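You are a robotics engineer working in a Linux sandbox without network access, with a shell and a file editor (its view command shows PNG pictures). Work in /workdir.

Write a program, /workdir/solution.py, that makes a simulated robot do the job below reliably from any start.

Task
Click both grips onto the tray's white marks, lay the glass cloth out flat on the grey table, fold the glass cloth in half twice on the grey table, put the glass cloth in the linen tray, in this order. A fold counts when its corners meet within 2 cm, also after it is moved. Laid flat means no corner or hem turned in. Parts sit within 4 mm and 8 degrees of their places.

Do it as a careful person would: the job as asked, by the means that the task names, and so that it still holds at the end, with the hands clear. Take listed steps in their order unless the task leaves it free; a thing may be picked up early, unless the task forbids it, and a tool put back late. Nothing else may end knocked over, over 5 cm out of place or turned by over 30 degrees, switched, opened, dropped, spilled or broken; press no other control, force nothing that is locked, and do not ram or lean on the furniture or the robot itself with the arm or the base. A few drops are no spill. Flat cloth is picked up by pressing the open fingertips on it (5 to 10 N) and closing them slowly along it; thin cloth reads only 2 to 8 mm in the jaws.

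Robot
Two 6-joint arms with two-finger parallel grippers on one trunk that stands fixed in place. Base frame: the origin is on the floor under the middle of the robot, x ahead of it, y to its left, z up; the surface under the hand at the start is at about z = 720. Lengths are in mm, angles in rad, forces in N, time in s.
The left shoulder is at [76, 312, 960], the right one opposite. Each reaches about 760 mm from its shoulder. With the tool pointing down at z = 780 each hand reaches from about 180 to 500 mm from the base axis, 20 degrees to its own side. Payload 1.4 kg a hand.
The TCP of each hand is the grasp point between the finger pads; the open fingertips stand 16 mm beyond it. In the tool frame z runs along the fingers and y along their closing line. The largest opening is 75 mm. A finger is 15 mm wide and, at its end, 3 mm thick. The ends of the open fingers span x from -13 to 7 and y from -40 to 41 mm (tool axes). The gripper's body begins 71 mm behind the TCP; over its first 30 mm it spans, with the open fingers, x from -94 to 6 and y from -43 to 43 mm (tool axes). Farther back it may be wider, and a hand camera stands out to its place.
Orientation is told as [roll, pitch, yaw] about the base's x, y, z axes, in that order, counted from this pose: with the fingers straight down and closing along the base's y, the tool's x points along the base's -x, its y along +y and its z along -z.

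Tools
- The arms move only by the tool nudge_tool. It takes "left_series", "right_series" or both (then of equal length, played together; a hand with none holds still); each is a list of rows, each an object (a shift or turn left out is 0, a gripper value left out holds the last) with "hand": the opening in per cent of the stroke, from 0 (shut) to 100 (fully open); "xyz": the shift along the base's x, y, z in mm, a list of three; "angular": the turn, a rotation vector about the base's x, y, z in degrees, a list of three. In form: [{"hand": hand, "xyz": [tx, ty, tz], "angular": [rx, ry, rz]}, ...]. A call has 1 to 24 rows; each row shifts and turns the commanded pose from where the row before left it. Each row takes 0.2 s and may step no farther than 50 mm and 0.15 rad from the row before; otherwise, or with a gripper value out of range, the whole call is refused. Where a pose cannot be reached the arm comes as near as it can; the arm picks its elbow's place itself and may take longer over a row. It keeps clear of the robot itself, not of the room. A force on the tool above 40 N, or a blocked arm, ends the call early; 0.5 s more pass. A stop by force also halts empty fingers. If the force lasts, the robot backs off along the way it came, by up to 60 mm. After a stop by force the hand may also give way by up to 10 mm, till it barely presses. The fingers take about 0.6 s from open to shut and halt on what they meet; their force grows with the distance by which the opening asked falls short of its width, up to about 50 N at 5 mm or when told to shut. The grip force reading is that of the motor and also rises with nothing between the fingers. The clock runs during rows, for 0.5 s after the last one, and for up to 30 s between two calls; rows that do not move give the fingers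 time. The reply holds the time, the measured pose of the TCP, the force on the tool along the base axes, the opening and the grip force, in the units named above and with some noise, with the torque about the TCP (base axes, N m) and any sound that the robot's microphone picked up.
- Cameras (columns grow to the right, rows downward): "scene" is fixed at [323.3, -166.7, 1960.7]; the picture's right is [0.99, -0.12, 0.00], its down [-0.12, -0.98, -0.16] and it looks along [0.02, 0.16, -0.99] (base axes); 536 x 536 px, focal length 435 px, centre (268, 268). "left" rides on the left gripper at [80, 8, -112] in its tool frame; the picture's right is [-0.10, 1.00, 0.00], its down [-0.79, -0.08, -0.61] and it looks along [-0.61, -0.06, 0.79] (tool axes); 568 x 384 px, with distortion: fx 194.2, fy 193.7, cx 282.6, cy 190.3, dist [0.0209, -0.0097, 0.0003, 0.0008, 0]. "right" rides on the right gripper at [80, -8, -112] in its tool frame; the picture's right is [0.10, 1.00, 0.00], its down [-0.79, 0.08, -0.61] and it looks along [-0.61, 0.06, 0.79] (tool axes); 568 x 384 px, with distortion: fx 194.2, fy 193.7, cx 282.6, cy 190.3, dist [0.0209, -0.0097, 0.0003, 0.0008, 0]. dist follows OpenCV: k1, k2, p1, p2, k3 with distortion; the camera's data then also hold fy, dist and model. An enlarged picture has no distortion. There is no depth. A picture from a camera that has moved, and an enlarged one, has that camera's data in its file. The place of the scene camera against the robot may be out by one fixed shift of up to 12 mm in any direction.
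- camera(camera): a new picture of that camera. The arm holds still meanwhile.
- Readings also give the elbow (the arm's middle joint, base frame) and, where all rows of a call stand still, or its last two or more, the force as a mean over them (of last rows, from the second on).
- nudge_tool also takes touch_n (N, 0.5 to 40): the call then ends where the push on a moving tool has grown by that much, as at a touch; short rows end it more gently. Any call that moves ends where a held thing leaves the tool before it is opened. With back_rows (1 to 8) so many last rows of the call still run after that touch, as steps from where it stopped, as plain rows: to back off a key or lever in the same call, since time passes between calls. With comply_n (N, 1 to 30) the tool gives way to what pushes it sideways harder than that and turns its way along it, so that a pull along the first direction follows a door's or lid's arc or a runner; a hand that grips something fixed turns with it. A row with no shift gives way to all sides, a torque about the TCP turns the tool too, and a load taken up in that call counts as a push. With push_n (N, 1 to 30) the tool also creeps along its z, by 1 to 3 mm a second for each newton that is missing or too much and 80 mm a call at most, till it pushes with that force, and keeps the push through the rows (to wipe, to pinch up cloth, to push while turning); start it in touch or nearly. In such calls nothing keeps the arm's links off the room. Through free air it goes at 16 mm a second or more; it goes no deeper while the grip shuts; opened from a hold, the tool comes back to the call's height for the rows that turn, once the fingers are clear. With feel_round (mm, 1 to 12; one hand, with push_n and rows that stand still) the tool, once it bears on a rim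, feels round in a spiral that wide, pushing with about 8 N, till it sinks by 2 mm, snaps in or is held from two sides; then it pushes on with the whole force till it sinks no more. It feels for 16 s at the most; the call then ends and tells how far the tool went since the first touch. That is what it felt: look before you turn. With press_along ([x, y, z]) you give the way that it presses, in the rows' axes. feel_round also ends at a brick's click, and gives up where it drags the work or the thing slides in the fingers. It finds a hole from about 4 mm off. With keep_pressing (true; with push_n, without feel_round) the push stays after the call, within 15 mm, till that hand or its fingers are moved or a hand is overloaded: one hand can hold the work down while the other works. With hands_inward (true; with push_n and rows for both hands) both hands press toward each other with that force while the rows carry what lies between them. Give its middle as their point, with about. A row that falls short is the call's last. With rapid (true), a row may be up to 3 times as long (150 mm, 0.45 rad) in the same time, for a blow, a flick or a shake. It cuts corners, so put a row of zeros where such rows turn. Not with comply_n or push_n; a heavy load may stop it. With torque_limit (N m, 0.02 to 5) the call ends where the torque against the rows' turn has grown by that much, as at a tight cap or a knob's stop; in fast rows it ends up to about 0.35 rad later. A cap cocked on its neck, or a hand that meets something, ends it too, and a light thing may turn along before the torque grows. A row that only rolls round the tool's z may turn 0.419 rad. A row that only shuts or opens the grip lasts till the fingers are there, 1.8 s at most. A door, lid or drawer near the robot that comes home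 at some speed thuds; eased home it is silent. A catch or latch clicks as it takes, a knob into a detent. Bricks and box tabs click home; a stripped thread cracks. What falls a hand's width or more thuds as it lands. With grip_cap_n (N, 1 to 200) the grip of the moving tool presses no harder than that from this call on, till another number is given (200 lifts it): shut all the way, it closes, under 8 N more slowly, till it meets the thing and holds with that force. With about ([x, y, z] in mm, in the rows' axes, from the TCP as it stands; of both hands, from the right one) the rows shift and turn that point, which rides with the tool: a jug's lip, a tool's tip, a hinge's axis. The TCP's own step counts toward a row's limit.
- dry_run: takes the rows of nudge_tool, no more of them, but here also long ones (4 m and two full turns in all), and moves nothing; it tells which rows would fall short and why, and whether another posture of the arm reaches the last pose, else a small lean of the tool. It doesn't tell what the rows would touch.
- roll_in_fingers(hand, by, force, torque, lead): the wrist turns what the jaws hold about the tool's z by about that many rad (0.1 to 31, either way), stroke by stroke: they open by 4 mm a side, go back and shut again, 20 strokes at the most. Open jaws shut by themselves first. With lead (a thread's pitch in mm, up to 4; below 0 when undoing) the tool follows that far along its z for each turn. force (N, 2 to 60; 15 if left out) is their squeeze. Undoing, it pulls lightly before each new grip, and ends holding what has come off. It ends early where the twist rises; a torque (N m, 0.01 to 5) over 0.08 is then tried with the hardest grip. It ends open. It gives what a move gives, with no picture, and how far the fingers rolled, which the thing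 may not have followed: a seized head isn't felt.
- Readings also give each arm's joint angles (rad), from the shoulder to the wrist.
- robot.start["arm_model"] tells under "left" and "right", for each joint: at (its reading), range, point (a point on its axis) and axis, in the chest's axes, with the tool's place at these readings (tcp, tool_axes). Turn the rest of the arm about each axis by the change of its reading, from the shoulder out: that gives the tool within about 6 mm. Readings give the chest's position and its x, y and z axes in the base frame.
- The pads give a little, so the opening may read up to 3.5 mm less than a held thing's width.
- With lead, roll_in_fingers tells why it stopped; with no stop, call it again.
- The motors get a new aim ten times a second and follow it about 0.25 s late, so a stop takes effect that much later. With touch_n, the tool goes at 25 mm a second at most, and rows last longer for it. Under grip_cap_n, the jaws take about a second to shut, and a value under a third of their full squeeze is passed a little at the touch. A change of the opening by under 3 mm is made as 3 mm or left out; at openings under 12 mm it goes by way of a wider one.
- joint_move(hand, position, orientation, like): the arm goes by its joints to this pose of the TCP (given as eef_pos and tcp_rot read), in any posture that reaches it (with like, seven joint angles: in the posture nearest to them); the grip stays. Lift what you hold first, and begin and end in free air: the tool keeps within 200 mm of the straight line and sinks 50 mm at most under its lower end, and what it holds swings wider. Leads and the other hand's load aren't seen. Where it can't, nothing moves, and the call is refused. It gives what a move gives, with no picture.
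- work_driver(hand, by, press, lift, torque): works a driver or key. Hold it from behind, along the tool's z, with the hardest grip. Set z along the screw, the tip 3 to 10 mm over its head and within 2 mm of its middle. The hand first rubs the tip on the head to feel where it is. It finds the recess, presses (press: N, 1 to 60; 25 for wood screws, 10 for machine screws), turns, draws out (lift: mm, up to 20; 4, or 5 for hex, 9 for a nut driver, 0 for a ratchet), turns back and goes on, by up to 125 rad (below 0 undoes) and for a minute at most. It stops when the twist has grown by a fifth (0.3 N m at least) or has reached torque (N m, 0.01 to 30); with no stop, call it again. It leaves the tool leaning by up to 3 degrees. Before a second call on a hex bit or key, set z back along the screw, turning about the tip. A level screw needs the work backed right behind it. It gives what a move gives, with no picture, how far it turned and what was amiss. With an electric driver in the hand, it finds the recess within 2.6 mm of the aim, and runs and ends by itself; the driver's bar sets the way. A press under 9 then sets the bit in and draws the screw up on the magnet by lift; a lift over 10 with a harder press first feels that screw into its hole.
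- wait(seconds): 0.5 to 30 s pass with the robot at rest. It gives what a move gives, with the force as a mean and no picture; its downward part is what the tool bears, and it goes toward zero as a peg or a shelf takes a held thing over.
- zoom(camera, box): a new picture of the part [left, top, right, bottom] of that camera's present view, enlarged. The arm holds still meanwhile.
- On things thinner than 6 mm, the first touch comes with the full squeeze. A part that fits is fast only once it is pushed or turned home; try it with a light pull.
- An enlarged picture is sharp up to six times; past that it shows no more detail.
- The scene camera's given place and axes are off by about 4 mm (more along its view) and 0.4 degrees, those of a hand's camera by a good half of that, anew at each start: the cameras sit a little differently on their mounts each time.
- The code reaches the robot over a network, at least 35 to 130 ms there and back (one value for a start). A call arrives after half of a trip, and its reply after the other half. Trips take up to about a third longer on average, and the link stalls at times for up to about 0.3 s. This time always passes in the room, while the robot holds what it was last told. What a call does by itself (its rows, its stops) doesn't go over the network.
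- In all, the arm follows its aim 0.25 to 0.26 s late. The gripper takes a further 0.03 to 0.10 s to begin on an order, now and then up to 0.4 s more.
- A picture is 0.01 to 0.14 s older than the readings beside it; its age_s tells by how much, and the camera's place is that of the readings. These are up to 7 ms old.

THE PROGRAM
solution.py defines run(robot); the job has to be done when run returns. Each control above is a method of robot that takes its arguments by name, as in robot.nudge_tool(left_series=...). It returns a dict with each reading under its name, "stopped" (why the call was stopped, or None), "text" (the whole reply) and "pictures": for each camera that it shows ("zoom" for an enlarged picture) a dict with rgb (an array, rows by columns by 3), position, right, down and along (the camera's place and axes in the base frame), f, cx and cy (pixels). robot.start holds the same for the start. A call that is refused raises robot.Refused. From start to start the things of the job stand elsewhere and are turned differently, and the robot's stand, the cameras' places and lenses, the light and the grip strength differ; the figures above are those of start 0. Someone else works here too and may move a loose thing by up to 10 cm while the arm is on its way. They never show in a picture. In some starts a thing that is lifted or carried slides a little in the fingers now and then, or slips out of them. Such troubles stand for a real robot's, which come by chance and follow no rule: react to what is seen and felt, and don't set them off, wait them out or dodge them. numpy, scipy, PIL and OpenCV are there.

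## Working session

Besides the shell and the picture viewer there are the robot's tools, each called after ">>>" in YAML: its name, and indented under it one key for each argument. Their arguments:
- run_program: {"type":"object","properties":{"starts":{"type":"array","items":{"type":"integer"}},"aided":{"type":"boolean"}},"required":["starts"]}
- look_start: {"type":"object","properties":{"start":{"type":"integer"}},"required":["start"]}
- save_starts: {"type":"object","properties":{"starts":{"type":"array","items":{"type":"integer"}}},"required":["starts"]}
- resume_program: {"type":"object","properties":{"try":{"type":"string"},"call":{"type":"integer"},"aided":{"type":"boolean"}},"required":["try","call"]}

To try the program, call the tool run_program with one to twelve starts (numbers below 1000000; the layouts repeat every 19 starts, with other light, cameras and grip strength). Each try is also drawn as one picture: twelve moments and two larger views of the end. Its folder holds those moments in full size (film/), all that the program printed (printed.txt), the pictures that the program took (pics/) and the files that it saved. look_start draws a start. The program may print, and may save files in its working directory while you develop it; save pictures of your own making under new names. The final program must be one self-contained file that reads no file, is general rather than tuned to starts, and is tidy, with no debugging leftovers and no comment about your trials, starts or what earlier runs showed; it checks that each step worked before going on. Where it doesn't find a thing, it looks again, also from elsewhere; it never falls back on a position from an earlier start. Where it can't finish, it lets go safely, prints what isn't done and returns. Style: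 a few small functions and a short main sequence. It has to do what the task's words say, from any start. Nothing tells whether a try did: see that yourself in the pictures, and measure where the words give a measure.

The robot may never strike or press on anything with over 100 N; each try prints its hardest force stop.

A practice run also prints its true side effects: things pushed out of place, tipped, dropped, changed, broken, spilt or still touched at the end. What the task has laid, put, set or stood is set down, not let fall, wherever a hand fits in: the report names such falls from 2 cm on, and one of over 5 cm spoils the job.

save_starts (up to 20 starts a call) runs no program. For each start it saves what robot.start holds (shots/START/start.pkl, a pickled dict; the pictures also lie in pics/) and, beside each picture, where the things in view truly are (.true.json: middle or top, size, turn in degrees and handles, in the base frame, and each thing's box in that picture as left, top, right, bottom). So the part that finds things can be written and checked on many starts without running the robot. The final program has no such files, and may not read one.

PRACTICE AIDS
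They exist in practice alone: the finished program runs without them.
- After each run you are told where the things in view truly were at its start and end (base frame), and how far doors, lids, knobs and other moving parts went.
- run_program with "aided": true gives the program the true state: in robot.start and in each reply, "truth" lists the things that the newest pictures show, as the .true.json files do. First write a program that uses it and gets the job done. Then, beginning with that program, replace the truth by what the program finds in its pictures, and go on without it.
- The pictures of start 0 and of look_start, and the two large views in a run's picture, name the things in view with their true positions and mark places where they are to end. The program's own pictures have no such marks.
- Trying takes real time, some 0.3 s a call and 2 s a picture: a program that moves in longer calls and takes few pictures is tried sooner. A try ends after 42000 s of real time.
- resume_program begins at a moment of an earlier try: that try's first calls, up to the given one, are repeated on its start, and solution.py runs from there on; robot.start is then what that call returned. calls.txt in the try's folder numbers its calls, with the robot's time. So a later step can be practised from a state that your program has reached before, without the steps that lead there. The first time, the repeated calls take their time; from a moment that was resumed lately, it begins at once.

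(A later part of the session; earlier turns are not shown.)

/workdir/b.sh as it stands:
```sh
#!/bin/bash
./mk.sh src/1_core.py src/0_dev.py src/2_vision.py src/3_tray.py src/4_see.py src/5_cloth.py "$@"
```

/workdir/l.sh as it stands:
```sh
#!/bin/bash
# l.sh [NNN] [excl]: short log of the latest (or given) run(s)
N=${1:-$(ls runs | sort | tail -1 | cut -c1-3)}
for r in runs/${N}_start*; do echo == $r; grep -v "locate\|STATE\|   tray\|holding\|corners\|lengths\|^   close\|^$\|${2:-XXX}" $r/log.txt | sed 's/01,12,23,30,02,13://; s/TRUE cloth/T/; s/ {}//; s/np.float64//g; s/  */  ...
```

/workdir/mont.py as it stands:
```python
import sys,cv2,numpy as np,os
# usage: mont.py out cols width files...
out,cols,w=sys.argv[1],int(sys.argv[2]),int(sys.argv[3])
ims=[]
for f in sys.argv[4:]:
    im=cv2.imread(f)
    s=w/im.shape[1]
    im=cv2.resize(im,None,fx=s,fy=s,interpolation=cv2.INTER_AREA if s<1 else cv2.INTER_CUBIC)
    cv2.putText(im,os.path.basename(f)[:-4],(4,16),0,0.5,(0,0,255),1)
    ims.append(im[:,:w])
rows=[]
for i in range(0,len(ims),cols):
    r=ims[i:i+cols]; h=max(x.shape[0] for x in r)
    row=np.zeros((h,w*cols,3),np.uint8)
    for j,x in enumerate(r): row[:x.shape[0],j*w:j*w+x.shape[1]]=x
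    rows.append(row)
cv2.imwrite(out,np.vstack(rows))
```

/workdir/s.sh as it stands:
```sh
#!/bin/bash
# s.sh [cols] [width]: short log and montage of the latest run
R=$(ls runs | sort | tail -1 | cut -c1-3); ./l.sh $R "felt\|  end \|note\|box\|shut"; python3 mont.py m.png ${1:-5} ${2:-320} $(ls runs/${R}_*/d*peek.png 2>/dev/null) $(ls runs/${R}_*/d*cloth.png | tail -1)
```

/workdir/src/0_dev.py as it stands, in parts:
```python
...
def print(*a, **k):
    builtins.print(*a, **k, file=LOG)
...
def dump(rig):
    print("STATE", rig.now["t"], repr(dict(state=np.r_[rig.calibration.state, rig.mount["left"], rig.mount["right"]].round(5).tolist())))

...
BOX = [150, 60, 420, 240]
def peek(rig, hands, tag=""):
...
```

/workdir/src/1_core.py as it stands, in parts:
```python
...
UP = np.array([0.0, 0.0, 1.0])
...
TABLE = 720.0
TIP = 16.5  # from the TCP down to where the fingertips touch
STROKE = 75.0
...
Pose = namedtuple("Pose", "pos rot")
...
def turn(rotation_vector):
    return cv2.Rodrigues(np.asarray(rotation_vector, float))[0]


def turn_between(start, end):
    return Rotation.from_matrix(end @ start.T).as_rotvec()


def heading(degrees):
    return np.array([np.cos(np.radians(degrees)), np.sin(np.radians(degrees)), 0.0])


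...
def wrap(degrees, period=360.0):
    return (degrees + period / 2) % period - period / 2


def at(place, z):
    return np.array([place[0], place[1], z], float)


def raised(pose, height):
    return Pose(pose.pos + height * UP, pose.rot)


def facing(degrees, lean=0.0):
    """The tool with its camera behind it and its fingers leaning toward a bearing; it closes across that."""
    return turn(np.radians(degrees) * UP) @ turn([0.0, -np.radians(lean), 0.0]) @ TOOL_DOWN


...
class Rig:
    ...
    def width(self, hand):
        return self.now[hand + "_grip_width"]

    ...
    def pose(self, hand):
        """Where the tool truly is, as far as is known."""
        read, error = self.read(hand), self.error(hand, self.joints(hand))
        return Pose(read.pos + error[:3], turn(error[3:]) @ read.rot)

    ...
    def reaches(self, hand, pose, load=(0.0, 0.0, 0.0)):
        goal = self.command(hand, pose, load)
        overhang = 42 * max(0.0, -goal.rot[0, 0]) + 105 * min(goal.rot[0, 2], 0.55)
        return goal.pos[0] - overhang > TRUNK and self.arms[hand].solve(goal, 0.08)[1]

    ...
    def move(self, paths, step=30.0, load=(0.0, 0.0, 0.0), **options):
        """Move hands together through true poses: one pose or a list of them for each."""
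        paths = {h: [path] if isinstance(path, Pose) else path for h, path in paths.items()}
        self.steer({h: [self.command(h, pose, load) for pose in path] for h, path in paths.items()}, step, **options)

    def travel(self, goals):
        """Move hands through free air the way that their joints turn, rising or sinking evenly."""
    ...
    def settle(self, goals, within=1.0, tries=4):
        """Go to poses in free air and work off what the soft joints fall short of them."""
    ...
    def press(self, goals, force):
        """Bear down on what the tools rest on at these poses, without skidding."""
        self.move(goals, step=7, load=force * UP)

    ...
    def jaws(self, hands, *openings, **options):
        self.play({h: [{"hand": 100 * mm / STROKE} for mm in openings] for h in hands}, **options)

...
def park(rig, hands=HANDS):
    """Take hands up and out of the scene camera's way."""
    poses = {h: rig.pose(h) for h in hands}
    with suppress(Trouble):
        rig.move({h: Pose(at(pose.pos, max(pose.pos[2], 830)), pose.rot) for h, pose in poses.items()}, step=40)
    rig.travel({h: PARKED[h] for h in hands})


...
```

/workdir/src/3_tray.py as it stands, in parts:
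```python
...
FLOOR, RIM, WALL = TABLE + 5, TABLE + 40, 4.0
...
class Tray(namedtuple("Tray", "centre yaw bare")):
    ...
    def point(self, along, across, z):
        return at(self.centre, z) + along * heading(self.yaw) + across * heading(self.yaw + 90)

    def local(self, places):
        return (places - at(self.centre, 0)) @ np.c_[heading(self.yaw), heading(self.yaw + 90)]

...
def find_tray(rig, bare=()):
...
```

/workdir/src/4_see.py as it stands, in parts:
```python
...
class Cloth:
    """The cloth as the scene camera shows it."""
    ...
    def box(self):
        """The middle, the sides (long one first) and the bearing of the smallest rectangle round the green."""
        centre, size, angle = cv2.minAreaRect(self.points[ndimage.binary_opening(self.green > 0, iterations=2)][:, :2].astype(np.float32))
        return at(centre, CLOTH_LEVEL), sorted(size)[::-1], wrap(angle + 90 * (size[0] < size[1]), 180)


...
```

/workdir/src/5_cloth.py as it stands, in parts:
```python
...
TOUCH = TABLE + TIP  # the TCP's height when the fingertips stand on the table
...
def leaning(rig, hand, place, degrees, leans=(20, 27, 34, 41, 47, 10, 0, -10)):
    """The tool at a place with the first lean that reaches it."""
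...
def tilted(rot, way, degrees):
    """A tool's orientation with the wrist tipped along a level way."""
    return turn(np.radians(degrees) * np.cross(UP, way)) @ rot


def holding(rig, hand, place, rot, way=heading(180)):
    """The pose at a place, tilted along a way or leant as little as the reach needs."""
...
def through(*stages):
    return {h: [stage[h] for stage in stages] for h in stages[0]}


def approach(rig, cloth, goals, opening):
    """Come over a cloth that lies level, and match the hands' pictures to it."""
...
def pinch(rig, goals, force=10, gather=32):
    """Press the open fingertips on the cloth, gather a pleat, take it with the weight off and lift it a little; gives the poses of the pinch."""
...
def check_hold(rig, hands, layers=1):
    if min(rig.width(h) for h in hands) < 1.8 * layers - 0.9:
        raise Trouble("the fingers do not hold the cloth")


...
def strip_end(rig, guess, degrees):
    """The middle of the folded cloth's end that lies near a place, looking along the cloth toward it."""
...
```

```bash
cd /workdir
cat > dev/c2.py <<'E'
BOX[:] = [190, 90, 380, 230]
def swivel(rig, cloth, tray, gap=110):
    """Turn the packet under the fingertips, till its creased long side faces the tray."""
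    centre, size, line = cloth.box()
    line = wrap(line - 90, 180)
    start = at(centre, TOUCH + 4)
    goal = at(tray.point(0, -125 - gap - 82, 0), TOUCH + 4)
    spin = 90 + tray.yaw - line
    print("   swivel", start, goal, spin)
    poses = [holding(rig, "right", start + s * (goal - start), facing(-20 + s * spin)) for s in np.linspace(0, 1, 7)]
    approach(rig, cloth, {"right": poses[0]}, 20)
    rig.settle({"right": raised(poses[0], 8)}, within=2, tries=2)
    rig.move({"right": raised(poses[0], 1)}, step=8)
    rig.press({"right": poses[0]}, 6)
    rig.move({"right": poses[1:]}, step=15, load=6 * UP)
    print("   lag", rig.pose("right").pos - poses[-1].pos, np.degrees(turn_between(poses[-1].rot, rig.pose("right").rot)))
    peek(rig, ["right"], "turned")
    rig.move({"right": [raised(rig.pose("right"), height) for height in (0, 45)]}, step=12)
    park(rig, ["right"])

def both(rig, **k):
    swivel(rig, Cloth(rig), find_tray(rig))
    dump(rig)
    haul4(rig, **k)

def haul4(rig, tilt=45, opening=36, push=14, height=30, far=95, aside=0):
    tray, cloth = find_tray(rig), Cloth(rig)
    centre, size, line = cloth.box()
    print("   packet", centre, size, line, tray.local(centre))
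    way = heading(line + 90)
    end = strip_end(rig, centre + size[1] / 2 * way, line + 90) + aside * heading(line)
    def wedge(place, degrees, tilt, opening):
        ahead = heading(degrees + 90)
        rot = tilted(facing(degrees, 0), ahead, tilt)
        return {"left": Pose(place - TIP * rot[:, 2] - (opening / 2 + 3) * rot[:, 1], rot)}
    def scoop(inside, opening, z=0):
        return wedge(at(end - inside * way, TABLE + z), line, tilt, opening)
    print("   reach", rig.reaches("left", scoop(0, opening)["left"]), scoop(0, opening)["left"].rot[:, 1])
    approach(rig, cloth, scoop(-12, opening), opening)
    rig.settle(scoop(-12, opening, 6))
    rig.press(scoop(-12, opening), 3)
    peek(rig, ["left"], "down")
    extra = 0
    for _ in range(4):
        rig.move(scoop(push + extra, opening), step=8, load=2 * UP + 2 * way)
        miss = (rig.pose("left").pos - scoop(push, opening)["left"].pos) @ way
        print("   short", round(miss, 1), rig.pose("left").pos - scoop(push, opening)["left"].pos)
        if miss < 3: break
        extra += miss
    peek(rig, ["left"], "under")
    openings = np.linspace(opening, 6, 5)[1:]
    with suppress(Trouble):
        rig.move(through(*(scoop(push + extra, o) for o in openings)), load=2 * UP + 2 * way, openings=openings)
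    rig.jaws(["left"], 0)
    peek(rig, ["left"], "shut")
    rig.move(scoop(-10, 5, 20), step=12)
    peek(rig, ["left"], f"pinched {[rig.width('left')]}")
    check_hold(rig, ["left"])
    a, c = tray.local(end)
    def over(along, across, z, share=1.0, t=tilt):
        return wedge(tray.point(along, across, z), line + share * (tray.yaw - line), t, 5)
    rig.move(through(over(a, c + 30, RIM + height, 0.1), over(aside, -125, RIM + height, 0.6)), step=12)
    peek(rig, [], "rim")
    rig.move(over(aside, 0, RIM + height, t=42), step=12)
    peek(rig, [], "mid")
    rig.move(over(aside, far, RIM + height - 10, t=25), step=12)
    peek(rig, [], "in")
    rig.move(over(aside, far + 5, FLOOR + 18, t=15), step=12)
    rig.jaws(["left"], 14, 18, 18)
    peek(rig, ["left"], "open")
    rig.move(through(over(aside, far + 15, FLOOR + 25, t=10), over(aside, far + 18, RIM + 70, t=5)), step=12)
    park(rig)
E
./x4.py c2 "lambda rig: both(rig)" 110_start43:6; sed -n 1,60p src/3_tray.py
```

```text
110_start43 resume at ['350', '339.9', 's', 'nudge_tool']
built


# ---------------------------------------------------------------- the tray and its grips

FLOOR, RIM, WALL = TABLE + 5, TABLE + 40, 4.0
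GRIP_LENGTH, GRIP_WIDTH, GRIP_HEIGHT = 80.0, 14.0, 22.0
SLOT = 12.0  # how far a grip goes down over the rim
GRASP = 20.0  # from a held grip's foot up to the TCP
CARRY = RIM + GRASP + 9
NEAR, FAR = -1, 1


class Tray(namedtuple("Tray", "centre yaw bare")):
    """The tray's place, and the sides whose white marks are in view."""

    HALF = np.array([165.0, 125.0])

    def point(self, along, across, z):
        return at(self.centre, z) + along * heading(self.yaw) + across * heading(self.yaw + 90)

    def local(self, places):
        return (places - at(self.centre, 0)) @ np.c_[heading(self.yaw), heading(self.yaw + 90)]

    def mark(self, side):
        return self.point(side * (self.HALF[0] - WALL / 2), 0, RIM)

    def right_edge(self):
        return min(self.point(end * self.HALF[0], -self.HALF[1], 0)[1] for end in (NEAR, FAR))

    def level_under(self, place):
        """The height at which a grip's foot stands there."""
        beyond = (np.abs(self.local(place)) - self.HALF).max()
        return FLOOR if beyond < -8 else TABLE if beyond > 6 else RIM - SLOT + 2

    def outline(self, view):
        """The yellow silhouette: the rim where a wall is seen from within, else the wall's shaded foot, and the marks' ends."""
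        radius, points, tangents = 20.0, [], []
        for quarter, signs in enumerate(((1, 1), (-1, 1), (-1, -1), (1, -1))):
            hub, start = self.point(*(self.HALF - radius) * signs, 0), self.yaw + 90 * quarter
            steps = [(angle, 0.0) for angle in range(0, 90, 6)] + [(90, run) for run in np.arange(0, 2 * (self.HALF[quarter % 2] - radius), 2.0)]
            points += [hub + radius * heading(start + angle) + run * heading(start + 180) for angle, run in steps]
            tangents += [heading(start + angle + 90) for angle, _ in steps]
        points, tangents = np.array(points), np.array(tangents)
        points[:, 2] = np.where(np.cross(tangents, view.centre - points)[:, 2] > 0, RIM - 1, TABLE + 9)
        yellow = np.abs(self.local(points)[:, 1]) > GRIP_LENGTH / 2 + 6
        pieces = [(points[yellow], tangents[yellow])]
        for side in self.bare:
            for end in (-1, 1):
                over = np.array([self.point(side * (self.HALF[0] - min(run, WALL)), end * GRIP_LENGTH / 2, RIM - max(run - WALL, 0)) for run in range(14)])
                pieces.append((over[:-1], -side * end * np.diff(over, axis=0)))
        return [np.vstack(part) for part in zip(*pieces)]


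def find_tray(rig, bare=()):
    points = grid(at((450, 250), RIM), 400, step=4)
    yellow = biggest(ndimage.binary_opening(rig.look(points[100, 100], 400).sample(points, yellowness) > 0, iterations=2))
    if yellow.sum() * 16 < 2 * Tray.HALF.prod():
        raise Trouble("the tray is not in sight")
    centre, size, angle = cv2.minAreaRect(points[yellow][:, :2].astype(np.float32))
    rough = np.r_[centre, wrap(angle + 90 * (size[0] < size[1]), 180)]
```

>>> resume_program:
  try: "110_start43"
  call: 350
  aided: true

```text
start 43: the program ran to its end; ended at 393 s after 63 calls; force stops 0; side effects: none; picture: runs/126_start43/film.png
truly, at the start (base frame, mm): linen tray middle [447.0, 250.0, 740.0], turned -99.0 degrees; tray grip middle [401.0, 278.0, 736.0], turned -99.0 degrees; tray grip middle [493.0, 222.0, 736.0], turned -99.0 degrees; glass cloth middle [489.0, -268.0, 738.0], its own corners [[434.0, -154.0, 721.0], [576.0, -178.0, 721.0], [482.0, -300.0, 743.0], [325.0, -360.0, 722.0]], 30% lying open; grey table top [597.0, -61.0, 720.0], turned -90.0 degrees; linen tray top [447.0, 250.0, 725.0], turned -9.0 degrees
truly, at the end (base frame, mm): linen tray middle [447.0, 253.0, 740.0], turned -99.0 degrees; tray grip middle [285.0, 277.0, 759.0], turned -99.0 degrees; tray grip middle [608.0, 228.0, 759.0], turned -99.0 degrees; glass cloth middle [460.0, 296.0, 735.0], its own corners [[341.0, 217.0, 728.0], [343.0, 218.0, 726.0], [340.0, 236.0, 736.0], [339.0, 234.0, 732.0]], 21% lying open; grey table top [597.0, -61.0, 720.0], turned -90.0 degrees; linen tray top [447.0, 253.0, 725.0], turned -9.0 degrees
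```

```bash
cd /workdir && ./s.sh 4 380
```

```text
== runs/126_start43
 T [[343, 20, 722], [351, 19, 721], [363, 18, 732], [358, 21, 729]] 0.26 739.0 [ 8.1 16.3 6.6 16.6 22.4 10.8]
 swivel [ 429.2 -108.1 740.5] [393.5 -80.3 740.5] 83.10650778884512
 lag [ 4.2 -3.1 -2.9] [-0.8 -0.1 -0.4]
 peek turned [[398, -83, 738]] c0 [ 269 -124 722] 0-3 [ -4 -14 -8] 1-2 [ -5 -11 -12] 0-1 [-3 -7 1] 3-2 [-4 -4 -3]
 T [[269, -124, 722], [272, -117, 721], [278, -106, 733], [274, -110, 730]] 0.27 739.0 [ 7.7 17.3 6.4 16.9 22.9 11.6]
 packet [404.5 -89.5 722. ] [254.11502075195312, 154.38182067871094] -19.890579223632812 [ 12.2 -324.5]
 reach True [ 0.2 0.7 -0.7]
 peek down [[432, -9, 745]] c0 [ 269 -124 722] 0-3 [ -5 -14 -8] 1-2 [ -6 -11 -12] 0-1 [-3 -7 1] 3-2 [-4 -4 -3]
 short -4.6 [-2.1 -4.1 -1.1]
 peek under [[422, -38, 745]] c0 [ 268 -124 722] 0-3 [ -4 -14 -8] 1-2 [ -5 -11 -12] 0-1 [-3 -7 1] 3-2 [-4 -4 -3]
 peek pinched [4.9] [[432, -3, 752]] c0 [279 -87 722] 0-3 [ -4 -14 -8] 1-2 [ -5 -11 -12] 0-1 [-3 -6 1] 3-2 [-4 -3 -3]
 peek rim [] c0 [298 28 722] 0-3 [ -1 -13 -4] 1-2 [ -1 -10 -8] 0-1 [-2 -7 1] 3-2 [-2 -4 -3]
 peek mid [] c0 [331 148 746] 0-3 [ 3 -7 13] 1-2 [ 3 -10 6] 0-1 [-2 0 4] 3-2 [-2 -3 -3]
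 peek in [] c0 [341 217 728] 0-3 [ 2 -17 -2] 1-2 [ 3 -19 -8] 0-1 [-3 0 1] 3-2 [-2 -2 -5]
 peek open [[453, 329, 759]] c0 [341 217 728] 0-3 [ 3 -17 -4] 1-2 [ 3 -18 -10] 0-1 [-2 -1 2] 3-2 [-2 -2 -4]
 T [[341, 217, 728], [343, 218, 726], [340, 236, 736], [339, 234, 732]] 0.21 777.0 [ 3. 20.8 4.6 17.6 20.6 17.5]
```

View /workdir/m.png

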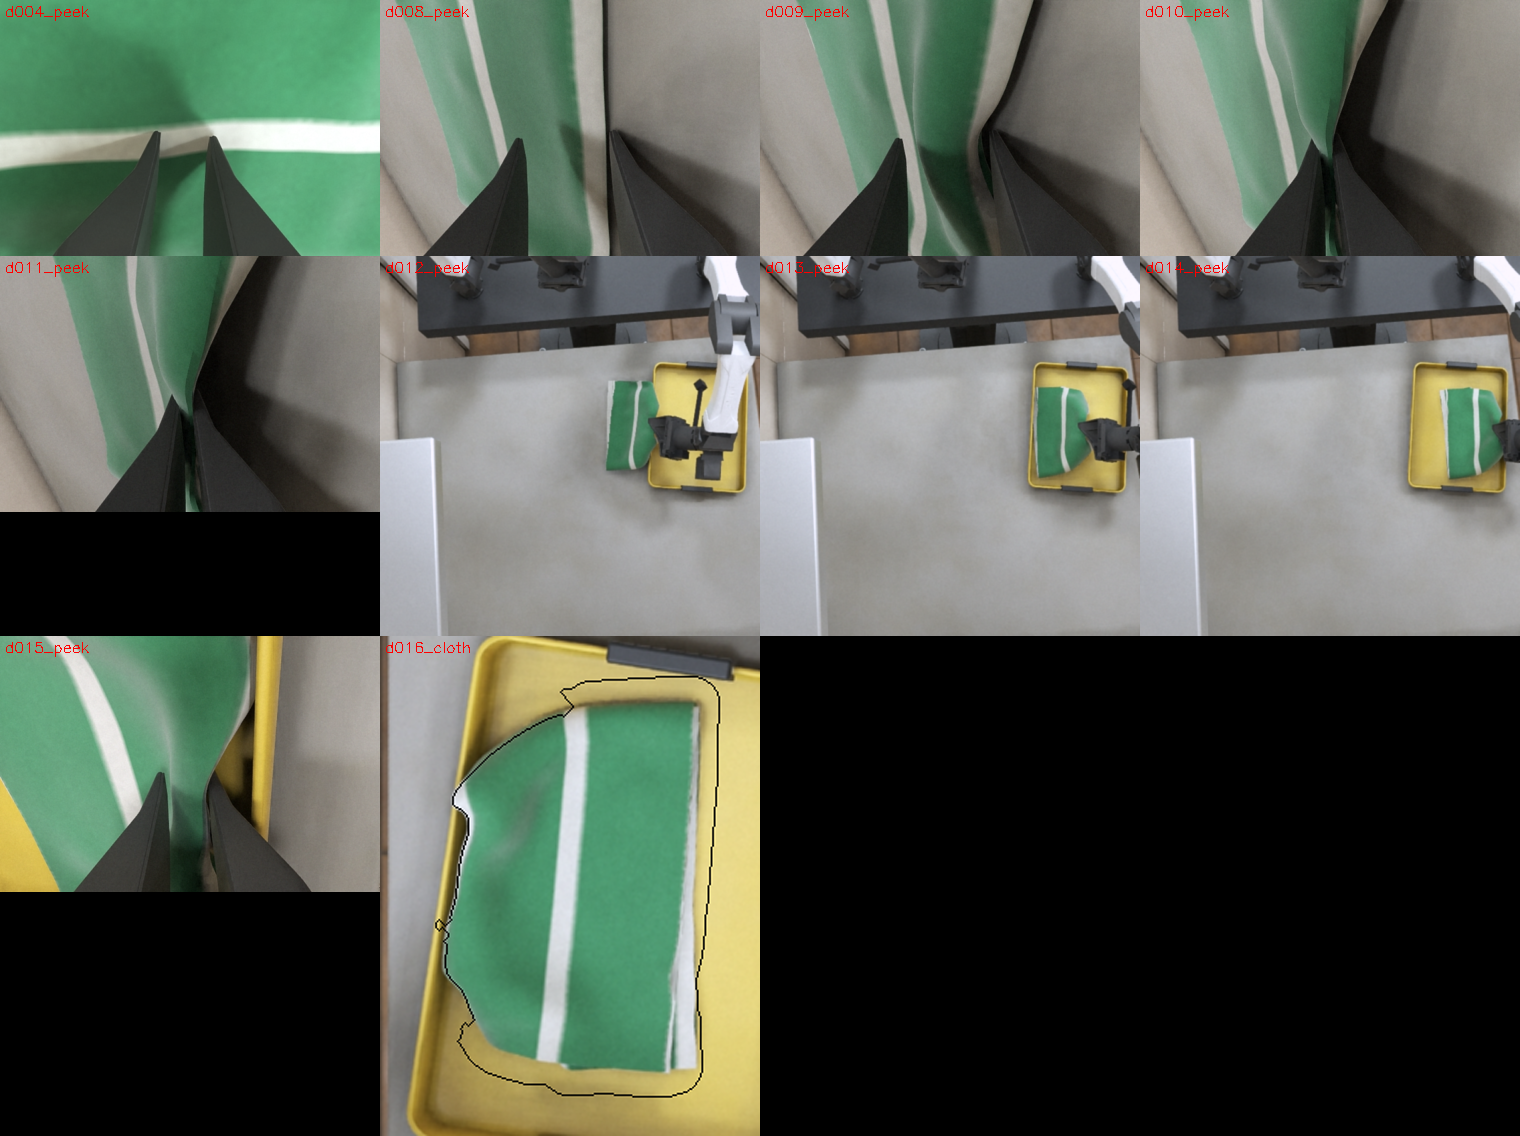

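```bash
cd /workdir
cat > dev/c3.py <<'E'
BOX[:] = [130, 40, 440, 260]
def stow3(rig, inset=28, aside=25, low=22, stroke=40):
    tray, cloth = find_tray(rig), Cloth(rig)
    centre, size, line = cloth.box()
    line = wrap(line - 90, 180)
    way = heading(line + 90)
    end = strip_end(rig, centre + size[0] / 2 * way, line + 90)
    upright = leaning(rig, "left", at(end - inset * way - aside * heading(line), TOUCH + 2), line, (10, 0, 20))
    goals = {"left": Pose(upright.pos, tilted(upright.rot, way, 3.5))}
    rig.travel({"right": Pose(np.array([340.0, -335.0, 1020.0]), facing(0, 28))})
    approach(rig, cloth, goals, STROKE)
    start = pinch(rig, goals, force=13)["left"].pos
    check_hold(rig, ["left"], layers=3)

    def carried(place, degrees, tilt):
        ahead = heading(degrees + 90)
        return holding(rig, "left", place, tilted(turn(np.radians(degrees - line) * UP) @ upright.rot, ahead, tilt), ahead)

    def over(along, height, tilt):
        return carried(tray.point(along, 18, FLOOR + TIP + height), tray.yaw - 90, tilt)

    rig.move({"left": [carried(start - 35 * way + 100 * UP, line, 5), carried(start - 100 * way + 265 * UP, line, 25),
                       carried(at((start + tray.point(60, 0, 0)) / 2, TOUCH + 285), -45, 0), over(60, 275, -25), over(125, 255, -25)]}, step=20)
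    peek(rig, ["left"], "hang")
    peek(rig, [], "hang")
    rig.move({"left": [over(120, 200, -20), over(82, 170, -15), over(-55, 55, 0), over(-70, low, 0)]}, step=15)
    peek(rig, ["left"], "low")
    rig.jaws(["left"], 14, 30, 30)
    peek(rig, ["left"], "open")
    rig.move({"left": [over(-70 - stroke, low - 4, 0), over(-76 - stroke, 40, 0), over(-76 - stroke, 80, 0)]}, step=10)
    peek(rig, ["left"], "up")
    park(rig)
E
./x4.py c3 "lambda rig: stow3(rig)" 110_start43:6
```

```text
110_start43 resume at ['350', '339.9', 's', 'nudge_tool']
built
```

>>> resume_program:
  try: "110_start43"
  call: 350
  aided: true

```text
start 43: the program ran to its end; ended at 401 s after 52 calls; force stops 0; side effects: none; picture: runs/127_start43/film.png
truly, at the start (base frame, mm): linen tray middle [447.0, 250.0, 740.0], turned -99.0 degrees; tray grip middle [401.0, 278.0, 736.0], turned -99.0 degrees; tray grip middle [493.0, 222.0, 736.0], turned -99.0 degrees; glass cloth middle [489.0, -268.0, 738.0], its own corners [[434.0, -154.0, 721.0], [576.0, -178.0, 721.0], [482.0, -300.0, 743.0], [325.0, -360.0, 722.0]], 30% lying open; grey table top [597.0, -61.0, 720.0], turned -90.0 degrees; linen tray top [447.0, 250.0, 725.0], turned -9.0 degrees
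truly, at the end (base frame, mm): linen tray middle [447.0, 253.0, 740.0], turned -99.0 degrees; tray grip middle [285.0, 277.0, 759.0], turned -99.0 degrees; tray grip middle [608.0, 228.0, 759.0], turned -99.0 degrees; glass cloth middle [445.0, 264.0, 736.0], its own corners [[355.0, 353.0, 733.0], [358.0, 349.0, 734.0], [324.0, 336.0, 728.0], [328.0, 333.0, 731.0]], 23% lying open; grey table top [597.0, -61.0, 720.0], turned -90.0 degrees; linen tray top [447.0, 253.0, 725.0], turned -9.0 degrees
```

```bash
cd /workdir && ./s.sh 3 440
```

```text
== runs/127_start43
 T [[343, 20, 722], [351, 19, 721], [363, 18, 732], [358, 21, 729]] 0.26 739.0 [ 8.1 16.3 6.6 16.6 22.4 10.8]
 peek pressed [[415, -24, 739]] c0 [343 20 722] 0-3 [-15 -1 -8] 1-2 [-13 0 -12] 0-1 [-8 1 1] 3-2 [-6 2 -3]
 peek gathered [[414, -28, 738]] c0 [351 34 721] 0-3 [-17 7 -29] 1-2 [-11 6 -31] 0-1 [-5 3 0] 3-2 [ 1 2 -2]
 peek pinched [6.7] [[415, -25, 758]] c0 [358 28 751] 0-3 [-15 4 -20] 1-2 [ -1 19 -36] 0-1 [-6 0 6] 3-2 [ 8 15 -10]
 peek hang [[569, 233, 998]] c0 [601 311 987] 0-3 [ 7 26 -20] 1-2 [ 56 -1 -27] 0-1 [-4 7 0] 3-2 [ 45 -20 -7]
 peek hang [] c0 [601 311 988] 0-3 [ 7 26 -19] 1-2 [ 52 -3 -27] 0-1 [-4 7 0] 3-2 [ 41 -22 -8]
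 peek low [[381, 262, 766]] c0 [415 336 753] 0-3 [ 2 26 -18] 1-2 [ 39 -4 -40] 0-1 [-2 6 2] 3-2 [ 35 -24 -20]
 peek open [[379, 263, 765]] c0 [399 345 751] 0-3 [ 2 13 -16] 1-2 [ 40 0 -15] 0-1 [-3 7 -6] 3-2 [35 -6 -5]
 peek up [[331, 269, 821]] c0 [355 353 733] 0-3 [27 20 2] 1-2 [34 13 6] 0-1 [-3 4 -1] 3-2 [ 4 -3 3]
 T [[355, 353, 733], [358, 349, 734], [324, 336, 728], [328, 333, 731]] 0.23 773.0 [ 5.1 36.9 5.8 33.7 35.7 34.1]
```

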